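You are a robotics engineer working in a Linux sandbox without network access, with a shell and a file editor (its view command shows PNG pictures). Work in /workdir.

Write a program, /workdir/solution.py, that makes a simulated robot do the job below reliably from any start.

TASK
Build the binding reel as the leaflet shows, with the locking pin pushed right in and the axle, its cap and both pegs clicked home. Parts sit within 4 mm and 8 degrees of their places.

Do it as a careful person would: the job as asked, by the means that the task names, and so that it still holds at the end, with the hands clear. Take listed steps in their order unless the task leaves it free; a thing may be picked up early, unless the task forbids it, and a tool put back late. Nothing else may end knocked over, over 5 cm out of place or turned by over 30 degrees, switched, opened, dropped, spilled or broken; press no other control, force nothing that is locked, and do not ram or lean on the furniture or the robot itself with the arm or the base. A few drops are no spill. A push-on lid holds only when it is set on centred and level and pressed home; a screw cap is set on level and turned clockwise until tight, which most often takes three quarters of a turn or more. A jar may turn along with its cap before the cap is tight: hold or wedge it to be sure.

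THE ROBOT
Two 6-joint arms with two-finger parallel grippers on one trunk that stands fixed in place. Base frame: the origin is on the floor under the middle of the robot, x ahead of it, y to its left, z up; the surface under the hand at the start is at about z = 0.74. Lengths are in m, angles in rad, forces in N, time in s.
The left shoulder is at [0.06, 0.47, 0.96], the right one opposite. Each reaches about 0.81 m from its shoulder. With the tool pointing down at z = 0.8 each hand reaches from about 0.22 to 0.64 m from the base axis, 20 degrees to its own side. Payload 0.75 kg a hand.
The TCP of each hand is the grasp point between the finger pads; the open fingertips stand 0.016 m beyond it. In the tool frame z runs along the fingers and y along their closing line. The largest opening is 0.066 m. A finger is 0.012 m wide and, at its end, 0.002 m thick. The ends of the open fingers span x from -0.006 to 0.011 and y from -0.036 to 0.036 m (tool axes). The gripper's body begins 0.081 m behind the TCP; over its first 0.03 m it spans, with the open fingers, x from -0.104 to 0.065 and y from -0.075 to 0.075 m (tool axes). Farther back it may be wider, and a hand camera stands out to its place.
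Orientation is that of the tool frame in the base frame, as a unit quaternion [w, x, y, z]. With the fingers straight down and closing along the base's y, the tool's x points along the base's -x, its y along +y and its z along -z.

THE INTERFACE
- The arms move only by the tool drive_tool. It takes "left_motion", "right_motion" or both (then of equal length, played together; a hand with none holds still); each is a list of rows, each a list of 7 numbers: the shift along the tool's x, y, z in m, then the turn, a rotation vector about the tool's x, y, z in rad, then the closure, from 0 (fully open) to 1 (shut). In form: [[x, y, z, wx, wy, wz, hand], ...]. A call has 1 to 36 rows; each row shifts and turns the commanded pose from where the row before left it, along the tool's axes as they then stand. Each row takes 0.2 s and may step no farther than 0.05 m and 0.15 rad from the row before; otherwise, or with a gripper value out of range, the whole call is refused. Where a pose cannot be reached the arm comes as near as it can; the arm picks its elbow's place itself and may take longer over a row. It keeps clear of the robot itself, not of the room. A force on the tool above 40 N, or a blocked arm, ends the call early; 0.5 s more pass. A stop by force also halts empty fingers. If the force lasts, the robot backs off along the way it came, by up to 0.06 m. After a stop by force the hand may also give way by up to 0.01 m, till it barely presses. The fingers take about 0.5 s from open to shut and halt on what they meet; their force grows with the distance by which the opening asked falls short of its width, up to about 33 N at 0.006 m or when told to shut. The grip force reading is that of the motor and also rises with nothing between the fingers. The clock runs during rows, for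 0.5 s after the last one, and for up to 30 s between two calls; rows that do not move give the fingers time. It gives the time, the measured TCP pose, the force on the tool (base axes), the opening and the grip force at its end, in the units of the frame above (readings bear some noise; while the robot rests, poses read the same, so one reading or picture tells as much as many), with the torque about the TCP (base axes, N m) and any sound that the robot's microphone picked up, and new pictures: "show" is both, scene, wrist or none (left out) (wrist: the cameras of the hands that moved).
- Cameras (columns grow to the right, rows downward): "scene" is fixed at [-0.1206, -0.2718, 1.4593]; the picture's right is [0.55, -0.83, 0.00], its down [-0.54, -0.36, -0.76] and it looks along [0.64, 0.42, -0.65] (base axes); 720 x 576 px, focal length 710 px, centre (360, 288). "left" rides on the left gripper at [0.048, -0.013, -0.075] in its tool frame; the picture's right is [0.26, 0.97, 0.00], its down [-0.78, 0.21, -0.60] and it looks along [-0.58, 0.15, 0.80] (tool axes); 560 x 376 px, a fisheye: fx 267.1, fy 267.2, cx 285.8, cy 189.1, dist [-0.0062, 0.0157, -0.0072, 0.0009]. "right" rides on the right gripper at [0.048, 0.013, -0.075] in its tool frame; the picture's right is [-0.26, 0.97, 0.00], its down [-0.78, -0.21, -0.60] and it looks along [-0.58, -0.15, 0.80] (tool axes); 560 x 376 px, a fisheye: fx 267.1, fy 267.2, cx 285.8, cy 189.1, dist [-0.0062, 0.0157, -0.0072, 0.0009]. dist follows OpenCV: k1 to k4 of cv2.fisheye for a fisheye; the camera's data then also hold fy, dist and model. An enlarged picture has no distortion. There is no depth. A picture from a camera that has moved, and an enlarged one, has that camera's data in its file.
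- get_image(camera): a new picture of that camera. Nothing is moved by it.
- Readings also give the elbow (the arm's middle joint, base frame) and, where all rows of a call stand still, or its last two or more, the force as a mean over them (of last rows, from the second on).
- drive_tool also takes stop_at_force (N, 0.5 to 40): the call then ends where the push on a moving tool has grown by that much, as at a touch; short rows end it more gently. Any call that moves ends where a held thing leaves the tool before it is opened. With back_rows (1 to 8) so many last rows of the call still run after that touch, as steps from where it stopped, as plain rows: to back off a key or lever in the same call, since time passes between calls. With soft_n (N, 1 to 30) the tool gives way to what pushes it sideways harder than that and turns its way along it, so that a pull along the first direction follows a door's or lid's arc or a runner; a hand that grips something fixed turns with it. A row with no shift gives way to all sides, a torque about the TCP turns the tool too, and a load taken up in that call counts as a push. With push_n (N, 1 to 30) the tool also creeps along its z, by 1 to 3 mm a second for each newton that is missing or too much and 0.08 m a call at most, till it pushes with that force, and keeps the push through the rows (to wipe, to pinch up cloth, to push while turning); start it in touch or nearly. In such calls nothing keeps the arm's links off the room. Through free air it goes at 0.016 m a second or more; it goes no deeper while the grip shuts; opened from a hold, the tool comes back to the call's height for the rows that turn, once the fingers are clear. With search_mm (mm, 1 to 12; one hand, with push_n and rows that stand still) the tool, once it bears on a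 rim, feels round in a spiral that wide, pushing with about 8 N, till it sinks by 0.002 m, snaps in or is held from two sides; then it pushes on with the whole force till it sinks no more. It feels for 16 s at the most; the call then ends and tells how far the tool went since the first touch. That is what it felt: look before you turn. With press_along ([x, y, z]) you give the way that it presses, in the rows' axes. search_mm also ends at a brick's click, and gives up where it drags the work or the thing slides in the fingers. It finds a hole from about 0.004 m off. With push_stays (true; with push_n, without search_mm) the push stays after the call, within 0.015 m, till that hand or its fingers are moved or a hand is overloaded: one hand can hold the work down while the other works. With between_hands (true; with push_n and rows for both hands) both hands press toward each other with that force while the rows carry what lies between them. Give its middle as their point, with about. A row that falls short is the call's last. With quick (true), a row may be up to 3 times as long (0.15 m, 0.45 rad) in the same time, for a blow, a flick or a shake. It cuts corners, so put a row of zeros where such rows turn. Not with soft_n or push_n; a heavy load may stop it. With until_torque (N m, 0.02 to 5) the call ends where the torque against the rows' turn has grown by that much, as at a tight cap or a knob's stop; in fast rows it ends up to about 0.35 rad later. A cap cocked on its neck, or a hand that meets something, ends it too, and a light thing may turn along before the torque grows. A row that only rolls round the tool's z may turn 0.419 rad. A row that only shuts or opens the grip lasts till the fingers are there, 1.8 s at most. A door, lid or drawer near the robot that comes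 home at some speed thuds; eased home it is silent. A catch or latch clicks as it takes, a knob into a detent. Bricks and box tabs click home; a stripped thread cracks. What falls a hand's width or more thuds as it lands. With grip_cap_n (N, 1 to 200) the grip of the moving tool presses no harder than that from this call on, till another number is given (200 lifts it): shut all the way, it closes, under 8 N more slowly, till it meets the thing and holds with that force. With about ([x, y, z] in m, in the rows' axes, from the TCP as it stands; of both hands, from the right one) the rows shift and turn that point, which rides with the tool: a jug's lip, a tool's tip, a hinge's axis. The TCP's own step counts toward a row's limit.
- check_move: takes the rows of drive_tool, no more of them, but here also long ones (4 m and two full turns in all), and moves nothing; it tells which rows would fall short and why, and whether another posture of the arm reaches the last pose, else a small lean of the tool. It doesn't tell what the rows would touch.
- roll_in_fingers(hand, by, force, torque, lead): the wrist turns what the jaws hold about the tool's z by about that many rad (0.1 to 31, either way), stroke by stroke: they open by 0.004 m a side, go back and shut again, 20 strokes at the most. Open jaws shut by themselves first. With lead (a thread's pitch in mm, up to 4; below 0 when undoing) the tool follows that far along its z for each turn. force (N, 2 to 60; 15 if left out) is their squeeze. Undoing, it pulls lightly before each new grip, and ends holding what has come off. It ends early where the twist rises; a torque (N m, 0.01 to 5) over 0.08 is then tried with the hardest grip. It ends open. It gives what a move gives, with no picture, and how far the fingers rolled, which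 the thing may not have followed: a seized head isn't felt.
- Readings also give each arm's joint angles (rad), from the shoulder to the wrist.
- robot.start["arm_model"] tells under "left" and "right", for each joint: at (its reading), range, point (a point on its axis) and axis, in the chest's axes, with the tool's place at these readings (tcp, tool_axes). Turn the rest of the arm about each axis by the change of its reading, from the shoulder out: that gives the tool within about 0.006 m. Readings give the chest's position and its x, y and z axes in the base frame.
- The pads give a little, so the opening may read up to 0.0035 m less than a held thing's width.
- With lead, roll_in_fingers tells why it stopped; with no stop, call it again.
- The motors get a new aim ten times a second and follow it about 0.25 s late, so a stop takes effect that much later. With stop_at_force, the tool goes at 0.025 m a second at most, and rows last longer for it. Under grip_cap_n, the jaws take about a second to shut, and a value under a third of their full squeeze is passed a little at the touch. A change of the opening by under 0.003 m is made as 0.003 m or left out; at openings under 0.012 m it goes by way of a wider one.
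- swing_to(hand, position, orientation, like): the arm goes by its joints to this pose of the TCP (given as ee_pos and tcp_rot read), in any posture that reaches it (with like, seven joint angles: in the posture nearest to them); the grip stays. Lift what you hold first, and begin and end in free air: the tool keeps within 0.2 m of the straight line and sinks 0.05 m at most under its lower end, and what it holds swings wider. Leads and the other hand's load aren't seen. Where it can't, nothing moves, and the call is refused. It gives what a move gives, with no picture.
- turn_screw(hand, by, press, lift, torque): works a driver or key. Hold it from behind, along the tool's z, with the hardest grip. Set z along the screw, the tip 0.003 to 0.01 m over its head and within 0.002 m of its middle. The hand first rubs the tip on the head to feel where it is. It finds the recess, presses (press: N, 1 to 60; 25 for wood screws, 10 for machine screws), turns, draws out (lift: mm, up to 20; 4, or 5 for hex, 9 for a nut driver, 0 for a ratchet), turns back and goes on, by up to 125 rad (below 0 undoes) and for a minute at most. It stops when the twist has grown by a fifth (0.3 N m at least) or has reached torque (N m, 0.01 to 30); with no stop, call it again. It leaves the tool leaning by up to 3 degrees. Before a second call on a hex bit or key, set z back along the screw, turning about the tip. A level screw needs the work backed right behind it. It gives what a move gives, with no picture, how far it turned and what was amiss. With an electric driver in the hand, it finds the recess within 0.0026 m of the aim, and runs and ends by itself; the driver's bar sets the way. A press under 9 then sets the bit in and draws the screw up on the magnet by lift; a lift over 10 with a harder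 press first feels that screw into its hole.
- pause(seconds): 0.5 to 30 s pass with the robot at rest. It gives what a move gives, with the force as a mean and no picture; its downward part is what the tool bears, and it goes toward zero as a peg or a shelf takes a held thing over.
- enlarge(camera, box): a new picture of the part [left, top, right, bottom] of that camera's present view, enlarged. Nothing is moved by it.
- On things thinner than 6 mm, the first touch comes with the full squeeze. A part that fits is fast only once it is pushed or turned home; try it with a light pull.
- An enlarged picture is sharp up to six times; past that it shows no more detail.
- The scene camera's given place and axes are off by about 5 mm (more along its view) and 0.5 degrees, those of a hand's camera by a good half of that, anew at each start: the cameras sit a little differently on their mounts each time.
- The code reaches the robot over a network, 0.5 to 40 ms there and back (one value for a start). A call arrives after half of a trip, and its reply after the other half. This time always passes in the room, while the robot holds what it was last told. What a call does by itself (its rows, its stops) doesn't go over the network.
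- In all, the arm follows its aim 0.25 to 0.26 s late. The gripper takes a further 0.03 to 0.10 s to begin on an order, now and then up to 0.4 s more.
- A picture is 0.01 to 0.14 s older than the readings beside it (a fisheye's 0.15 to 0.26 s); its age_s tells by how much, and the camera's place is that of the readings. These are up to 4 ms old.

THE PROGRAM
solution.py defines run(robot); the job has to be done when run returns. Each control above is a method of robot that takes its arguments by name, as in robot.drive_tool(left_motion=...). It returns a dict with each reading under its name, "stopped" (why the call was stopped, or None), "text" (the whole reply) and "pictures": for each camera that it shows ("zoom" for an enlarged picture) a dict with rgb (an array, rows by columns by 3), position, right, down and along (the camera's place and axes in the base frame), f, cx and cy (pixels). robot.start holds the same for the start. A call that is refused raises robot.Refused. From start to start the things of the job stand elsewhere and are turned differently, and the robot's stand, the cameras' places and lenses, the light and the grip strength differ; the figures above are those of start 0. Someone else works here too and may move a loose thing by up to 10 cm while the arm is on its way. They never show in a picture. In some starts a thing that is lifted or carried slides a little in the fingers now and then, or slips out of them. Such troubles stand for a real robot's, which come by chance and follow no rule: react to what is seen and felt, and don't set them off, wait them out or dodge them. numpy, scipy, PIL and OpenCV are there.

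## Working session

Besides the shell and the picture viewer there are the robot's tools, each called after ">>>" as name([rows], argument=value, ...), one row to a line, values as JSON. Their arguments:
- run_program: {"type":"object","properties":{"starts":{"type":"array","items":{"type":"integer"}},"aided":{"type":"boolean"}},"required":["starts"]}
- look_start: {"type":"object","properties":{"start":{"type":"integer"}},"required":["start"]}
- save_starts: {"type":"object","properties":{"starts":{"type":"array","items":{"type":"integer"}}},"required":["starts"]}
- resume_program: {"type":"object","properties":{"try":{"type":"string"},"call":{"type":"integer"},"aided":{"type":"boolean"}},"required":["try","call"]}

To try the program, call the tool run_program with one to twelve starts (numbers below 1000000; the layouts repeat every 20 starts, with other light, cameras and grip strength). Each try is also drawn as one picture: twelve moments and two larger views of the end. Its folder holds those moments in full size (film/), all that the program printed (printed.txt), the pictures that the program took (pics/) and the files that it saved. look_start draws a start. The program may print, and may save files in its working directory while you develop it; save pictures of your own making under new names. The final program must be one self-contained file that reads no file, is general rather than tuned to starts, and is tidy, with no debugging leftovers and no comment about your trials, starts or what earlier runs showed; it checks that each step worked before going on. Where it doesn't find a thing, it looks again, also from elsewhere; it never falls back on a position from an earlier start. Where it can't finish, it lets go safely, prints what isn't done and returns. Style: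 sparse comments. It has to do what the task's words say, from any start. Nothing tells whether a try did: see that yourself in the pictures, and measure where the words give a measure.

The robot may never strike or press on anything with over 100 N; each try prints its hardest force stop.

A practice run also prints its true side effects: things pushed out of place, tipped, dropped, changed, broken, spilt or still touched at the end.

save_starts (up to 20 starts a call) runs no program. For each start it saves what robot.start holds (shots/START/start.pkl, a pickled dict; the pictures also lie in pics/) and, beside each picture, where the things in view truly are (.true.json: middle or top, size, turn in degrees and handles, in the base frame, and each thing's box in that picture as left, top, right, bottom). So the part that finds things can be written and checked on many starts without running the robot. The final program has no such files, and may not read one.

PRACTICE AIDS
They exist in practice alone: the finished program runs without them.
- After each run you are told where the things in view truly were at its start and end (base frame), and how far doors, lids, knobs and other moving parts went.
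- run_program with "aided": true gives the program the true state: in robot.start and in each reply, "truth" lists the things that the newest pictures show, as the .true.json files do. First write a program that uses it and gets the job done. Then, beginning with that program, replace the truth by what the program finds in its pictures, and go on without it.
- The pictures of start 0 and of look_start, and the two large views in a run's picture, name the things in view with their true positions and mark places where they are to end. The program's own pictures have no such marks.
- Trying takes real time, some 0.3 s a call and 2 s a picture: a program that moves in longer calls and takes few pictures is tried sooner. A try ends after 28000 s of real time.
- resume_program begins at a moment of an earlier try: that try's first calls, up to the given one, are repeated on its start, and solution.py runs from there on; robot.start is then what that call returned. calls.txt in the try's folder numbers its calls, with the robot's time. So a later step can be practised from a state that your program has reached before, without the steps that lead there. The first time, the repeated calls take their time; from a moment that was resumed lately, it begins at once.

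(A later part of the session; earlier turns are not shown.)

```bash
cd /workdir; cat src/slide.py src/vision.py src/kin.py; cat build.sh
```

```text
# On the table's plane, points and directions are complex numbers.
BASE_HALF, TRAY_HALF = 0.13 + 0.085j, 0.15 + 0.125j
BASE_DRAG, BASE_RADIUS = 9.0, 0.125
Shove = namedtuple("Shove", "point force length")
SHOVES = Shove(*map(np.array, zip(*[
    (k * point, k * inward * np.exp(1j * skew), length)
    for point, inward in [(x + 0.085j, -1j) for x in (-0.108, -0.055, 0, 0.055, 0.108)]
    + [(0.13 + y * 1j, -1) for y in (-0.062, 0, 0.062)]
    for k in (1, -1) for skew in (-0.4, -0.2, 0, 0.2, 0.4) for length in (0.014, 0.026, 0.042, 0.06)])))


def planar(T):
    return T[0, 3] + 1j * T[1, 3], yaw_of(T)


def spatial(c, z=0.0):
    return np.stack(np.broadcast_arrays(np.real(c), np.imag(c), z), -1)


def shoved(place, yaw, shove, part=1.0):
    """Where the base gets to when it is pushed at a point of its edge."""
    turn = (np.conj(shove.point) * shove.force).imag / BASE_RADIUS ** 2 * shove.length * part
    return place + shove.force * shove.length * part * np.exp(1j * (yaw + turn / 2)), yaw + turn


def base_clearance(world, place, yaw):
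    """How far the base there keeps from the trays, the leaflet and the table's front edge."""
    def corners(c, a, half):
        return [c + k * np.exp(1j * a) * h for k in (1, -1) for h in (half, np.conj(half))]

    def outside(points, c, a, half):
        local = [(p - c) * np.exp(-1j * a) for p in points]
        return [np.maximum(abs(p.real) - half.real, abs(p.imag) - half.imag) for p in local]

    trays, own = [planar(world.pose(name)) for name in OWNER], corners(place, yaw, BASE_HALF)
    gaps = [0.21 - abs((p - (trays[0][0] + trays[1][0]) / 2).real + 0.005) for p in own]
    for tray in trays:
        gaps += outside(own, *tray, TRAY_HALF) + outside(corners(*tray, TRAY_HALF), place, yaw, BASE_HALF)
    return np.min(gaps, 0)


def station_rating(rooms, B):
    """How easily the hands reach their work with the base at pose B."""
    return min(max(rooms[OWNER[PARTS[name].tray]].ease(B @ PARTS[name].place @ spun(spin) @ grasp.pose)[1]
                   for spin in spins for grasp in HOLDS[name].grasps[-2:])
               for name, spins in (("post", [0]), ("roll", [-1.2, 1.2]), ("cap", [-1.2, -0.9, 0.9, 1.2])))


def base_station(world):
    """Where the base has to stand for both hands to reach their work, with the axle toward the robot."""
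    rooms, options = {hand: Room(world, hand) for hand in SIDE}, []
    middle = np.mean([world.pose(name)[0, 3] for name in OWNER])
    for x in middle + np.arange(-0.06, 0.001, 0.015):
        for yaw in np.radians([160, 167, 174, 181]):
            for y in np.arange(0.07, 0.28, 0.01):
                free, B = base_clearance(world, x + 1j * y, yaw), flat(x, y, TABLE, yaw)
                if free > 0.02:
                    options.append((min(station_rating(rooms, B), 0.9) + min(free, 0.035) * 5 + 0.2 * yaw - 0.3 * (x + y), B))
    return best(options)[1]


def within_reach(world, point, force):
    """Roughly, whether either hand can push there in that direction without its shoulder giving way too far."""
    fine = False
    for hand in SIDE:
        arm = point - complex(*shoulder(hand)[:2])
        near = np.min([abs(arm - 0.216 * force * lean) for lean in (0.3, 0.3 + 0.5j, 0.3 - 0.5j, 0.5j, -0.5j)], 0)
        fine |= (near < 0.57) & (abs(arm * (np.conj(arm) * force).imag) < 0.42)
    return fine & ((point - 0.03 * force).real < leaflet_foot(world) - 0.01)


def first_shove(world, goal, allowed, depth=14, beam=300):
    """The number of the shove that begins the best way toward the goal, by a beam search; None if none is worth it."""
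    def left(place, yaw):
        turn = np.maximum(abs(yaw - heading) - 0.07, 0)
        return np.maximum(abs(place - target) - 0.012, 0) / (0.012 + 0.06 * np.minimum(turn, 0.3)) + turn / 0.05

    place, yaw = map(np.atleast_1d, planar(world.pose("base")))
    target, heading = planar(goal)
    heading, first, visited = yaw[0] + wrap(heading - yaw[0]), None, []
    least, chosen = min(0.014, base_clearance(world, place, yaw)[0] - 0.002), (left(place, yaw)[0], None)
    for step in range(1, depth):
        if chosen[0] <= 0.4 * step:
            break
        ends = [shoved(place[:, None], yaw[:, None], SHOVES, part) for part in (0, 0.5, 1)]
        fine = np.all([within_reach(world, p + SHOVES.point * np.exp(1j * a), SHOVES.force * np.exp(1j * a))
                       for p, a in ends[::2]] + [base_clearance(world, *end) > least for end in ends[1:]], 0)
        row, column = np.nonzero(fine & (allowed | (step > 1)))
        place, yaw, first = ends[2][0][row, column], ends[2][1][row, column], column if step == 1 else first[row]
        cells = np.round([place.real / 0.01, place.imag / 0.01, yaw / 0.05]).T @ (1, 1e3, 1e6)
        order = np.argsort(left(place, yaw))
        order = order[np.sort(np.unique(cells[order], return_index=True)[1])]
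        order = order[~np.isin(cells[order], visited)][:beam]
        if not len(order):
            break
        place, yaw, first, visited = place[order], yaw[order], first[order], np.r_[visited, cells[order]]
        chosen = min(chosen, (left(place, yaw)[0] + 0.4 * step, first[0]), key=lambda pair: pair[0])
    return chosen[1]


def shove_poses(world, shove, hands):
    """The hand and its poses for a shove, from beside the base's edge to the end: (score, (hand, poses))."""
    place, yaw = planar(world.pose("base"))
    track = [p + np.exp(1j * a) * shove.point for p, a in (shoved(place, yaw, shove, t) for t in np.linspace(0, 1, 5))]
    ahead = spatial(shove.force * np.exp(1j * shoved(place, yaw, shove, 0.5)[1]))
    side, options = np.cross(Z, ahead), []
    for hand in hands:
        room = Room(world, hand, 0, skip=("base", *ROBOT))
        for lean in (0.4, 0.2, 0.0):
            for sway in (-0.7, -0.35, 0, 0.35, 0.7):
                for k in (1, -1):
                    back = ahead * (0.005 + 0.004 * (0.4 - lean) / 0.4)
                    poses = [aim(spatial(p, TABLE + 0.011) - back, lean * ahead + sway * side - Z, k * side) @ pose(-TIP)
                             for p in track]
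                    begin = pose(-0.012 * spatial(shove.force * np.exp(1j * yaw))) @ poses[0]
                    score = room.rate([begin, raised(begin, 0.05), poses[2], poses[4]], 0.005)
                    options.append((score * (1 + lean - 0.3 * abs(sway)), (hand, [begin, *poses])))
    return best(options)


def plan_shove(world, goal, hands):
    """The next shove, its hand and its poses; None if the base can't be brought nearer to the goal."""
    allowed = np.ones(len(SHOVES.point), bool)
    while (i := first_shove(world, goal, allowed)) is not None:
        shove = Shove(*(column[i] for column in SHOVES))
        score, (hand, poses) = shove_poses(world, shove, hands)
        if score > 0.2:
            return shove, hand, poses
        allowed &= (SHOVES.point != shove.point) | (SHOVES.length < shove.length)


class Picture:
    def __init__(self, data, white=(1, 1, 1)):
        self.rgb = np.asarray(data["rgb"], np.float32)[..., :3] / np.asarray(white, np.float32)
        self.tone = np.log(self.rgb + 25)
        self.size = np.array(self.rgb.shape[1::-1])
        self.f = np.array([data["f"], data.get("fy", data["f"])])
        self.centre = np.array([data["cx"], data["cy"]]) - 0.5
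        self.dist = np.asarray(data["dist"]) if data.get("model") == "fisheye" else None
        u, _, v = np.linalg.svd(np.c_[data["right"], data["down"], data["along"]])
        self.pose = pose(data["position"], u @ v)

    def reduced(self, k):
        small = copy.copy(self)
        small.size = self.size // k
        w, h = small.size * k
        small.rgb = cv2.resize(self.rgb[:h, :w], tuple(small.size), interpolation=cv2.INTER_AREA)
        small.tone, small.f, small.centre = np.log(small.rgb + 25), self.f / k, (self.centre + 0.5) / k - 0.5
        return small

    def project(self, p):
        if self.dist is None:
            return p[..., :2] / np.maximum(p[..., 2:], 1e-4) * self.f + self.centre
        r = np.linalg.norm(p[..., :2], axis=-1, keepdims=True) + 1e-9
        a = np.minimum(np.arctan2(r, p[..., 2:]), 1.7)
        return p[..., :2] / r * a * np.polyval(np.r_[self.dist[::-1], 1], a * a) * self.f + self.centre

    def rays(self, px):
        m = (np.asarray(px, float) - self.centre) / self.f
        if self.dist is None:
            return unit(np.concatenate([m, np.ones_like(m[..., :1])], -1))
        r = np.linalg.norm(m, axis=-1, keepdims=True) + 1e-9
        a = r
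        for _ in range(5):
            a = r / np.polyval(np.r_[self.dist[::-1], 1], a * a)
        return np.concatenate([m / r * np.sin(a), np.cos(a)], -1)

    def shows(self, px, margin=3):
        ok = ((px > margin) & (px < self.size - 1 - margin)).all(-1)
        if self.dist is not None:
            ok &= np.linalg.norm(px - self.centre, axis=-1) < 0.5 * self.size[0] - margin
        return ok

    def sample(self, image, px):
        px = px.astype(np.float32)
        return cv2.remap(image, px[..., 0], px[..., 1], cv2.INTER_LINEAR, borderMode=cv2.BORDER_REPLICATE)


def visible_edges(pic, shape, M, others, spacing=4.0):
    """The edge points of a shape at pose M (camera frame) that neither it nor the others hide."""
    eye = inv(M)[:3, 3]
    p, d, weight, hole, edge = shape.edges(eye, spacing * max(np.linalg.norm(eye - shape.middle), 0.05) / pic.f[0])
    c = at(M, p)
    px = pic.project(c)
    along = (pic.project(at(M, p + 1e-4 * d)) - px) / 1e-4
    depth = np.linalg.norm(c, axis=1)
    keep = (c[:, 2] > 0.01) & pic.shows(px) & (np.linalg.norm(along, axis=1) > 0.12 * pic.f[0] / depth)
    p, weight, hole, edge, c, px, along, depth = (a[keep] for a in (p, weight, hole, edge, c, px, along, depth))
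    along = unit(along)
    normal = along[:, ::-1] * (1, -1)
    n = len(p)
    rays = np.vstack([unit(c), pic.rays(px - 2.5 * normal), pic.rays(px + 2.5 * normal)])
    near, colour = shape.first_hit(eye, rays @ M[:3, :3])
    keep = near[:n] > depth - 0.0008
    for other, N in others:
        t = other.first_hit(inv(N)[:3, 3], rays @ N[:3, :3])[0].reshape(3, n)
        keep &= (t[0] > depth - 0.0008) & (t[1:] > depth - 0.004).all(0)
    colour = colour[n:].reshape(2, n).T
    colour[hole] = 0
    grad = np.stack([(normal * (pic.project(c + 1e-5 * a) - px)).sum(1) / 1e-5 for a in M[:3, :3].T], 1)
    J = np.c_[grad, np.cross(p, grad)]
    return {k: v[keep] for k, v in dict(p=p, px=px, normal=normal, along=along, J=J, weight=weight,
                                        colour=colour, edge=edge).items()}


def edge_peaks(pic, e, reach, count=6):
    """For each edge point, offsets and strengths of the likeliest picture edges across it."""
    s = np.arange(-reach - 3, reach + 4)
    line = e["px"][:, None] + s[None, :, None] * e["normal"][:, None]
    a, b, c = (pic.sample(pic.tone, line + k * e["along"][:, None]) for k in (-1.2, 0, 1.2))
    tone = (a + b + c) / 3
    across = np.linalg.norm(tone[:, 2:] - tone[:, :-2], axis=2)
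    skew = np.linalg.norm((c - a)[:, :-2] + (c - a)[:, 1:-1] + (c - a)[:, 2:], axis=2) / 3.6
    lo, g, hi = across[:, 1:-3], across[:, 2:-2], across[:, 3:-1]
    offset = s[3:-3] + 0.5 * (lo - hi) / np.minimum(lo - 2 * g + hi, -1e-6)
    strength = ((g > lo) & (g >= hi) & (g > 0.03)) * g * g / (g * g + 0.1 ** 2)
    strength = strength / (1 + (skew[:, 2:-2] / (0.45 * g + 1e-6)) ** 4) * pic.shows(line[:, 3:-3])
    rgb = np.exp(tone) - 25
    for side, part in enumerate((slice(1, -5), slice(5, -1))):
        for colour in set(e["colour"][:, side]) - {0}:
            i = e["colour"][:, side] == colour
            strength[i] *= 0.05 + 0.95 * looks_like(rgb[i, part], colour)
    best = np.argsort(-strength, axis=1)[:, :count]
    return np.take_along_axis(offset, best, 1), np.take_along_axis(strength, best, 1)


def settle(J, offset, strength, weight, prior, mean, starts, widths):
    """From each start, the pose step that best lays the model's edges on picture edges."""
    x = starts
    outer = (J[:, :, None] * J[:, None, :]).reshape(len(J), 36)
    for width in widths:
        gap = offset - (x @ J.T)[..., None]
        like = strength * np.exp(-0.5 * np.minimum((gap / np.reshape(width, (-1, 1))) ** 2, 60))
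        total = like.sum(2) + 0.12
        w = like.sum(2) / total * weight / width ** 2
        pull = (like * offset).sum(2) / total * weight / width ** 2
        H = (w @ outer).reshape(-1, 6, 6)
        x = np.linalg.solve(H + prior, (pull @ J + prior @ mean)[..., None])[..., 0]
    gain = (np.log((like.max(2) + 0.12) / 0.12) * weight).sum(1)
    return x, gain - 0.5 * np.einsum("ki,ij,kj->k", x - mean, prior, x - mean), H, like.max(2)


def step_of(M, N):
    D = inv(M) @ N
    return np.r_[D[:3, 3], rotvec(D[:3, :3])]


def stepped(M, x):
    return M @ pose(x[:3], rot(x[3:]))


Fit = namedtuple("Fit", "pose info pull share support")


def fit(pics, shape, M0, cov, others=(), tries=40):
    """Fit a shape's pose in the camera frame to the edges in pictures taken from one place.

    Returns a Fit, or None if too little of the shape is in view.
    """
    rng = np.random.default_rng(0)
    prior, root = np.linalg.inv(cov), np.linalg.cholesky(cov)
    M, stage, most = M0, 0, 8
    blur = shape.tolerance / np.linalg.norm(at(M0, shape.middle))
    pics = [pic.reduced(int(np.clip(blur * pic.f[0] + 0.3, 1, 4))) for pic in pics]
    while stage < 3:
        found, coarse = [], 1
        for pic in pics:
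            e = visible_edges(pic, shape, M, others, 5.0 if stage == 0 else 3.0)
            if len(e["p"]) < 4:
                continue
            wide = np.percentile(np.linalg.norm(e["J"] @ root, axis=1), 80)
            k = int(min(wide / 9, np.ptp(e["px"], axis=0).max() / 50, most)) if stage == 0 else 1
            if k > 1:
                pic, wide, coarse = pic.reduced(k), wide / k, max(coarse, k)
                e = visible_edges(pic, shape, M, others, 3.0)
            reach = int(np.clip(3 * wide, 6, 60)) if stage == 0 else 10 - 3 * stage
            if len(e["p"]):
                found.append((e["J"], *edge_peaks(pic, e, reach, 6 if stage == 0 else 3), e["weight"],
                              np.bincount(e["edge"])[e["edge"]], np.linalg.norm(e["J"][:, :3], axis=1)))
        if sum(len(f[0]) for f in found) < 12:
            return None
        J, offset, strength, weight, members, scale = map(np.concatenate, zip(*found))
        data = J, offset, strength, weight / np.sqrt(members), prior, step_of(M, M0)
        if stage == 0:
            spread = np.linalg.norm(J @ root, axis=1)
            x = np.vstack([np.zeros(6), rng.normal(size=(tries - 1, 6)) @ root.T * 1.2])
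            x, score = settle(*data, x, [np.hypot(k * np.minimum(spread, 40), 1.3)
                                         for k in (0.4, 0.3, 0.2, 0.12, 0.06, 0.03, 0)])[:2]
            x = x[np.argsort(-score)[:1]]
            x = np.vstack([x, x + rng.normal(size=(tries // 2, 6)) @ root.T * min(0.5, 3 / np.median(spread))])
            widths = (1.6, 1.3, 1.0, 1.0, 0.8)
        else:
            x, widths = np.zeros((1, 6)), (1.3, 1.0, 0.8, 0.8) if stage == 1 else (0.8, 0.6, 0.6)
        x, score, H, like = settle(*data, x, widths)
        best = np.argmax(score)
        M = stepped(M, x[best])
        if stage == 0 and most > 0 and (coarse > 1 or np.abs(J @ x[best]).max() > 10):
            root, most = np.linalg.cholesky(np.linalg.inv(prior + H[best] / 60)), coarse // 3
        else:
            stage += 1
    gap = offset - (J @ x[best])[:, None]
    gap = np.take_along_axis(gap, np.argmax(strength * np.exp(-gap ** 2), 1)[:, None], 1)[:, 0]
    match = like[best] / (like[best] + 0.12) * weight
    # The points of one edge share their errors, both of the picture and of the shape's measures.
    w = match / (0.3 + members * (0.15 ** 2 + (shape.tolerance * scale) ** 2))
    return Fit(M, (J.T * w) @ J, (J.T * w) @ gap, np.average(like[best] > 0.15, weights=weight), match.sum())


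def adjoint(T):
    R, p = T[:3, :3], T[:3, 3]
    return np.block([[R, np.cross(p, R.T).T], [np.zeros((3, 3)), R]])


def doubt(shift, turn):
    """A pose's covariance from spreads in mm and degrees, one value or one for each axis."""
    return np.diag(np.r_[np.broadcast_to(shift, 3) / 1000, np.radians(np.broadcast_to(turn, 3))] ** 2)


def carried(cov, T):
    A = adjoint(T)
    return A @ cov @ A.T
import copy
from collections import namedtuple
from functools import cached_property, lru_cache

import numpy as np
import cv2
from scipy import fft
from scipy.spatial import ConvexHull
from scipy.spatial.transform import Rotation

X, Y, Z = np.eye(3)


def rot(v):
    return cv2.Rodrigues(np.asarray(v, float).reshape(3))[0]


def rotvec(R):
    return Rotation.from_matrix(R).as_rotvec()


def unit(v):
    v = np.asarray(v, float)
    return v / (np.linalg.norm(v, axis=-1, keepdims=True) + 1e-12)


def pose(p=(0, 0, 0), R=None):
    T = np.eye(4)
    T[:3, 3] = p
    if R is not None:
        T[:3, :3] = R
    return T


def flat(x, y, z, yaw):
    return pose((x, y, z), rot(Z * yaw))


def along(d):
    return pose(Z * d)


def spun(a):
    return pose(R=rot(Z * a))


def inv(T):
    return pose(-T[:3, :3].T @ T[:3, 3], T[:3, :3].T)


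def at(T, p):
    return np.asarray(p, float) @ T[:3, :3].T + T[:3, 3]


def yaw_of(T):
    return np.arctan2(T[1, 0], T[0, 0])


def wrap(a):
    return (a + np.pi) % (2 * np.pi) - np.pi


def apart(A, B):
    """Shift and turn that lead from pose B to pose A, in the common axes."""
    return np.r_[A[:3, 3] - B[:3, 3], rotvec(A[:3, :3] @ B[:3, :3].T)]


def nudged(T, d):
    return pose(T[:3, 3] + d[:3], rot(d[3:]) @ T[:3, :3])


def raised(T, height):
    return along(height) @ T


def level(T):
    return flat(T[0, 3], T[1, 3], TABLE, yaw_of(T))


def aim(p, z, y):
    """Pose at p with the given z axis and its y axis as near to y as can be."""
    z = unit(z)
    x = unit(np.cross(y, z))
    return pose(p, np.c_[x, np.cross(z, x), z])


UPPER, BEND, FORE, WRIST = 0.30585, 0.19595, 0.3, 0.1997
SIDE, OTHER = {"left": 1, "right": -1}, {"left": "right", "right": "left"}
LOW = np.array([-2.0, -1.7, 0.1, -2.8, 0.15, -2.85])
HIGH = np.array([2.0, 1.2, 2.9, 2.8, 2.1, 2.85])


def shoulder(hand):
    return np.array([0.06, 0.47 * SIDE[hand], 0.96])


def chain(hand, q):
    """Tool pose, joint points and joint axes at these six joint angles."""
    s, o = SIDE[hand], shoulder(hand)
    R1 = rot(-s * q[0] * Z)
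    elbow = o + R1 @ rot(Y * (q[1] + BEND)) @ Z * UPPER
    R3 = R1 @ rot(Y * (q[1] + q[2]))
    wrist = elbow + R3[:, 2] * FORE
    R4 = R3 @ rot(-s * q[3] * Z)
    R5 = R4 @ rot(Y * q[4])
    R6 = R5 @ rot(-s * q[5] * Z)
    axes = np.array([-s * Z, R1[:, 1], R1[:, 1], -s * R3[:, 2], R4[:, 1], -s * R5[:, 2]])
    return pose(wrist + R5[:, 2] * WRIST, R6), np.array([o, o, elbow, wrist, wrist, wrist]), axes


def fk(hand, q):
    return chain(hand, q)[0]


def jacobian(hand, q):
    T, points, axes = chain(hand, q)
    return np.c_[np.cross(axes, T[:3, 3] - points), axes].T


def ik(hand, T, margin=0.0):
    """Joint angles for a tool pose, with the elbow up and the wrist not flipped; None if out of reach."""
    s = SIDE[hand]
    w = T[:3, 3] - T[:3, 2] * WRIST - shoulder(hand)
    r, d = np.hypot(w[0], w[1]), np.linalg.norm(w)
    if not 0.1 < d < UPPER + FORE - 0.002 - margin:
        return None
    q1 = -s * np.arctan2(w[1], w[0])
    upper = np.arctan2(r, w[2]) - np.arccos((UPPER ** 2 + d * d - FORE ** 2) / (2 * UPPER * d))
    fore = np.arctan2(r - UPPER * np.sin(upper), w[2] - UPPER * np.cos(upper)) % (2 * np.pi)
    M = (rot(-s * q1 * Z) @ rot(Y * fore)).T @ T[:3, :3]
    q = np.array([q1, upper - BEND, fore - upper + BEND, -s * np.arctan2(M[1, 2], M[0, 2]),
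                  np.arccos(np.clip(M[2, 2], -1, 1)), -s * np.arctan2(M[2, 1], -M[2, 0])])
    return q if (q > LOW + 10 * margin).all() and (q < HIGH - 10 * margin).all() else None


def read_pose(reply, hand):
    return pose(reply[hand + "_ee_pos"], Rotation.from_quat(np.roll(reply[hand + "_tcp_rot"], -1)).as_matrix())


def read_joints(reply, hand):
    """The six joint angles, refined by the tool's pose, which is given with more digits."""
    q = np.delete(reply[hand + "_joint angles"], 2)
    weight = np.repeat([5.5, 0.75], 3)
    A = np.vstack([jacobian(hand, q) * weight[:, None], np.eye(6)])
    return q + np.linalg.lstsq(A, np.r_[apart(read_pose(reply, hand), fk(hand, q)) * weight, np.zeros(6)], None)[0]
#!/bin/bash
# usage: build.sh [extra dev files...]
cd /workdir
f=""; for m in kin shapes colours vision parts world arm eyes find plan slide fitting job; do [ -f src/$m.py ] && f="$f src/$m.py"; done
cat $f "$@" > solution.py && python3 -m py_compile solution.py
```

View /workdir/start0/pics/000_scene.png

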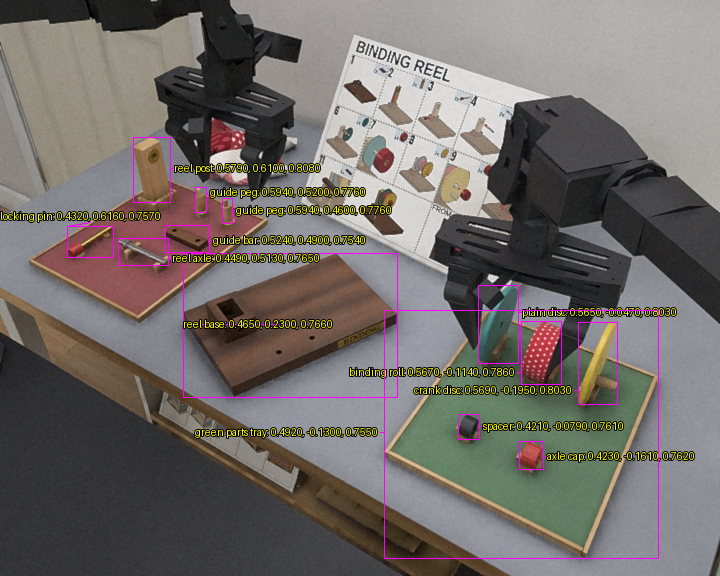

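```bash
cd /workdir; ls runs | tail -12; grep -n "==\|TRUE\|Trying\|SEARCH" runs/037_start24/trace.txt | cut -c1-200 | head -50; ps aux | grep -c python
```

```text
031_start29
032_start29
033_start29
034_start29
035_start29
036_start29
037_start20
037_start21
037_start22
037_start24
037_start27
037_start32
3:SEARCH green tray (0.45, -0.1)
7:SEARCH red tray (0.45, 0.5)
11:SEARCH base (0.45, 0.2)
15:SEARCH bar [0.49 0.54 0.75]
23:== survey call 57 t 149.1 real 317 cpu 65
95:== slid call 216 t 441.5 real 875 cpu 109
119:  TRUE post age 0 [ 0.67  0.5  -0.  ] tilt 90 base [0.454, 0.146, 0.766] 173.0
120:== post call 264 t 495.1 real 1006 cpu 114
163:  TRUE pin age 0 [0.77 0.44 0.  ] tilt 90 base [0.454, 0.146, 0.766] 173.0
164:== pin call 366 t 602.0 real 1270 cpu 124
203:  TRUE axle age 0 [ 3.15 -0.35 -1.  ] tilt 91 base [0.454, 0.146, 0.766] 173.0
204:== axle call 455 t 718.4 real 1493 cpu 133
233:  TRUE spacer age 0 [ 2.65 -0.06 -1.  ] tilt 91 base [0.454, 0.146, 0.766] 173.0
234:== spacer call 513 t 785.2 real 1615 cpu 139
266:  TRUE plain disc age 0 [ 2.68  0.41 -1.  ] tilt 89 base [0.454, 0.146, 0.766] 173.0
267:== plain disc call 585 t 860.0 real 1760 cpu 152
292:  TRUE roll age 0 [22.   0.2 -2. ] tilt 91 base [0.454, 0.146, 0.766] 173.0
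293:== roll call 638 t 919.7 real 1882 cpu 161
323:  TRUE crank disc age 0 [ 3.14 -0.08 -3.  ] tilt 91 base [0.454, 0.146, 0.766] 173.0
324:== crank disc call 709 t 995.1 real 2134 cpu 172
510:Trying again: the left arm was stopped: stopped in row 6 (left hand): the arm was blocked; the commanded pose is now the measured one.
511:  TRUE cap age 0 [ 47.88  85.28 147.  ] tilt 58 base [0.454, 0.146, 0.766] 173.0
512:== cap call 1181 t 2484.8 real 5818 cpu 1262
527:== end call 1181 t 2484.8 real 5818 cpu 1262
2
```

```bash
cd /workdir; awk '/== spacer/,/== crank/' runs/037_start24/trace.txt | cut -c1-170 | head -150
```

```text
== spacer call 513 t 785.2 real 1615 cpu 139
fetch plain disc from green tray right 0.59 [ 0.64  0.01 -0.77]
 #518 r: green tray 0.53/296 0.8mm 0.3d; green tray 0.55/303 0.9mm 0.3d; green tray 0.64/345 1.1mm 0.1d; plain disc 0.54/473 1.8mm 0.2d; plain disc 0.55/474 1.8mm 0.1d; p
  trim 0.762250461515647
  gap 0.0069 off [ 0.44 -0.18 -0.27 -0.05  1.14  0.18]
 #528 r: plain disc 0.56/493 0.4mm 0.5d; plain disc 0.56/494 0.4mm 0.5d; plain disc 0.56/494 0.4mm 0.5d
  in hand [ 0.93 -0.71 -0.22 -0.01  0.33 -0.88]
place plain disc 0.66 [ 0.12  0.93 -0.36]
 #532 r: post 0.88/199 3.3mm 0.4d; axle 0.91/179 0.7mm 0.4d; plain disc 0.45/410 0.5mm 0.1d; plain disc 0.45/410 0.5mm 0.1d; plain disc 0.27/245 12.2mm 8.6d
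 #536 s: post 0.86/58 0.2mm 0.1d; axle 0.89/126 0.1mm 0.1d; plain disc 1.00/60 1.4mm 1.0d
 #539 r: post 0.86/216 0.9mm 0.2d; axle 0.96/169 0.4mm 0.1d; plain disc 0.44/398 1.7mm 1.5d; plain disc 0.41/393 1.7mm 1.7d; plain disc 0.23/214 14.1mm 8.9d
  miss [0.98 1.75 3.97] [ 0.02  0.74 -0.27] ['scene', 'right']
  trim 1.0878722314780707
 #552 s: post 0.87/75 0.3mm 0.1d; axle 0.96/112 0.1mm 0.0d; plain disc 1.00/31 0.2mm 0.2d
 #555 r: post 0.85/216 1.1mm 0.2d; axle 0.97/163 0.4mm 0.1d; plain disc 0.43/398 0.3mm 0.3d; plain disc 0.43/397 0.3mm 0.3d; plain disc 0.23/222 15.1mm 9.8d
 #559 l: post 0.99/62 1.5mm 0.2d; axle 0.87/214 0.5mm 0.2d; plain disc 0.90/625 1.2mm 0.7d
 #562 s: post 0.83/73 0.2mm 0.0d; axle 0.98/108 0.2mm 0.0d; plain disc 1.00/25 0.1mm 0.1d
 #565 r: post 0.83/219 0.8mm 0.2d; axle 0.93/155 0.6mm 0.2d; plain disc 0.49/425 1.0mm 0.3d; plain disc 0.48/425 1.1mm 0.5d; plain disc 0.48/425 1.1mm 0.5d
  miss [0.38 0.32 1.25] [ 0.06 -0.   -0.72] ['left', 'right']
  press 63.7 0.5 off [-1.1  -0.07 60.52] F [-3.69 -2.44  4.46] 
  press 57.7 1.5 off [-1.83 -1.63 50.56] F [-2.85 -3.17  3.39] 
 #570 r: post 0.80/229 1.1mm 0.8d; axle 0.82/157 0.5mm 0.5d; plain disc 0.42/368 0.5mm 0.3d; plain disc 0.42/368 0.5mm 0.3d; plain disc 0.41/367 0.5mm 0.3d
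  engaged [-1.85 -1.   51.72]
  press 46.7 1.5 off [-2.37 -1.69 41.62] F [-2.66 -2.04  3.7 ] 
  press 36.6 1.5 off [-2.4  -1.74 29.04] F [-3.17 -2.47  4.62] 
  press 24.0 1.5 off [-2.31 -1.43 17.33] F [-2.1  -2.71  4.52] 
  press 12.3 1.5 off [-2.04 -1.55  4.99] F [-3.41 -2.55  4.28] 
  press 0.0 1.5 off [-0.55 -0.58 -2.73] F [-3.82 -3.37  5.49] 
  press -5.7 3 off [ 1.2  -0.45 -4.64] F [-5.22 -4.71  8.37] 
 #582 r: post 0.80/379 3.2mm 1.0d; axle 0.86/210 1.1mm 0.8d; plain disc 0.45/377 1.6mm 4.2d; plain disc 0.34/260 6.9mm 3.9d; plain disc 0.44/376 1.9mm 4.2d
 #585 s: post 0.97/132 1.2mm 0.6d; axle 0.86/90 0.6mm 0.7d; plain disc -
  proud 0.2103800456184704 [ 0.33  0.57  0.21 -3.89 -2.26 -0.01] False
  TRUE plain disc age 0 [ 2.68  0.41 -1.  ] tilt 89 base [0.454, 0.146, 0.766] 173.0
== plain disc call 585 t 860.0 real 1760 cpu 152
fetch roll from green tray right 0.32 [ 0.64  0.01 -0.77]
 #591 r: green tray 0.63/236 1.5mm 0.2d; green tray 0.53/191 0.8mm 0.2d; roll 0.64/252 0.7mm 0.4d; roll 0.64/417 1.2mm 1.4d
  trim 0.99756858733548
  gap 0.0311 off [-0.78 -0.   -0.22 -0.12  1.06 -0.83]
 #599 r: roll 0.65/265 0.9mm 1.1d; roll 0.64/264 0.9mm 1.1d
  in hand [ 0.79  0.75 -0.36 -0.31  0.91 -1.  ]
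place roll 0.29 [ 0.08  0.75 -0.66]
 #603 r: post -; axle 0.77/186 0.9mm 0.1d; roll 0.65/244 0.3mm 0.4d; roll 0.66/245 0.3mm 0.5d
 #607 s: post 0.90/59 0.3mm 0.1d; axle 0.94/29 0.1mm 0.0d; roll -
 #610 r: post -; axle 0.78/138 2.4mm 0.5d; roll 0.68/285 0.1mm 0.1d
 #614 l: post 0.84/84 2.6mm 0.6d; axle 0.87/190 0.8mm 0.4d; roll 0.72/450 1.7mm 1.1d
 #617 s: post 0.86/59 0.1mm 0.0d; axle 1.00/28 0.1mm 0.0d; roll -
 #620 r: post -; axle 0.78/139 0.9mm 0.6d; roll 0.66/281 1.2mm 0.7d; roll 0.66/280 1.2mm 1.0d
  miss [-1.    2.15  2.45] [0.54 0.04 0.16] ['left', 'right']
  trim 0.5143604647298936
  press 55.7 0.5 off [-0.44 -0.59 53.03] F [-5.06 -0.32  4.31] 
  press 49.7 1.5 off [-2.24 -1.27 43.15] F [-4.69  0.39  3.77] 
 #627 r: post 0.43/25 0.5mm 0.3d; post 0.44/27 0.5mm 1.4d; post 0.47/27 1.8mm 4.4d; axle 0.62/74 1.3mm 0.2d; axle 0.78/85 0.8mm 3.9d; roll 0.66/280 0.3mm 0.1d
  engaged [-2.26 -0.78 43.43]
  press 38.4 1.5 off [-2.57 -0.97 31.17] F [-5.3   0.17  4.59] 
  press 26.2 1.5 off [-1.99 -0.17 19.09] F [-5.34  0.18  4.08] 
 #635 r: post 0.93/81 2.1mm 1.0d; axle 0.55/55 1.8mm 0.9d; axle 0.54/54 1.6mm 1.4d; axle 0.75/35 4.1mm 5.0d; roll 0.70/269 0.4mm 0.6d
 #638 s: post 0.91/86 0.3mm 0.2d; axle -; roll -
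  proud 19.451391514178226 [ 0.2   0.11 19.45  0.25  0.02  0.  ] False
  TRUE roll age 0 [22.   0.2 -2. ] tilt 91 base [0.454, 0.146, 0.766] 173.0
== roll call 638 t 919.7 real 1882 cpu 161
fetch crank disc from green tray right 0.45 [ 0.34  0.01 -0.94]
 #644 r: green tray 0.58/278 2.2mm 0.2d; green tray 0.55/275 1.5mm 0.4d; crank disc 0.73/552 1.6mm 0.1d
  trim 0.6282420738119854
  gap 0.0071 off [-0.15  0.33  0.27  0.25 -0.22  0.22]
 #652 r: crank disc 0.76/555 0.5mm 0.5d
  in hand [-0.24 -0.7  -0.46 -0.11  0.49 -0.4 ]
place crank disc 0.33 [ 0.09  0.76 -0.65]
 #656 r: post 0.89/22 0.2mm 0.1d; axle 0.62/39 0.1mm 0.2d; axle 0.62/40 0.5mm 0.7d; crank disc 0.82/585 1.0mm 0.3d
 #660 s: post 0.88/63 0.0mm 0.1d; axle -; crank disc -
 #663 r: post 0.54/26 0.4mm 0.1d; post 0.54/26 0.3mm 0.2d; post 0.55/27 0.3mm 0.3d; axle 0.75/52 0.2mm 0.2d; crank disc 0.67/524 0.1mm 0.1d
 #667 l: post 0.86/86 1.8mm 0.5d; axle 0.71/65 0.7mm 0.4d; crank disc 0.79/418 0.4mm 0.3d
 #670 s: post 0.88/63 0.1mm 0.1d; axle -; crank disc -
 #673 r: post 0.90/38 0.2mm 0.1d; axle 0.76/51 0.2mm 0.1d; crank disc 0.74/540 0.2mm 0.2d
  miss [-1.19  2.91  1.86] [ 0.1  -0.45 -0.04] ['left', 'right']
  trim 1.334027538229413
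 #686 l: post 0.91/91 0.7mm 0.2d; axle 0.74/64 0.2mm 0.1d; crank disc 0.80/420 0.6mm 0.6d
 #689 s: post 0.89/63 0.0mm 0.1d; axle -; crank disc -
 #692 r: post 0.96/42 0.2mm 0.2d; axle 0.69/49 0.2mm 0.0d; crank disc 0.73/535 0.4mm 0.2d
  miss [-0.58  0.12 -0.12] [-0.23 -0.3  -0.39] ['left', 'right']
  press 23.7 0.5 off [-0.76 -0.25 22.49] F [-4.47  0.55  3.77] 
  press 17.7 1.5 off [-0.89 -0.67 13.65] F [-4.82  1.85  3.5 ] 
 #697 r: post 0.72/55 0.3mm 0.3d; axle 0.29/14 0.2mm 0.0d; axle 0.29/14 0.2mm 0.7d; axle 0.33/14 0.8mm 1.1d; crank disc 0.64/396 0.5mm 0.1d; crank disc 0.64/397 0.5mm 0.2
  engaged [-0.33 -0.5  13.65]
  press 8.6 1.5 off [-1.17 -0.88  4.43] F [-4.27  1.41  4.58] 
  press 0.0 1.5 off [-0.91 -0.77 -2.31] F [-5.28  1.02  4.66] 
  press -5.3 3 off [-0.44 -1.93 -4.9 ] F [-5.68 -0.68  6.26] 
 #706 r: post 0.90/143 1.9mm 0.5d; axle 0.38/34 0.4mm 0.4d; axle 0.38/36 0.6mm 0.8d; axle 0.38/36 1.0mm 2.4d; crank disc 0.67/459 1.4mm 0.7d
 #709 s: post 0.93/92 0.5mm 0.2d; axle -; crank disc -
  proud 0.5671774573967475 [-0.04  0.08  0.57 -0.1  -0.12 -0.  ] False
  TRUE crank disc age 0 [ 3.14 -0.08 -3.  ] tilt 91 base [0.454, 0.146, 0.766] 173.0
== crank disc call 709 t 995.1 real 2134 cpu 172
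```

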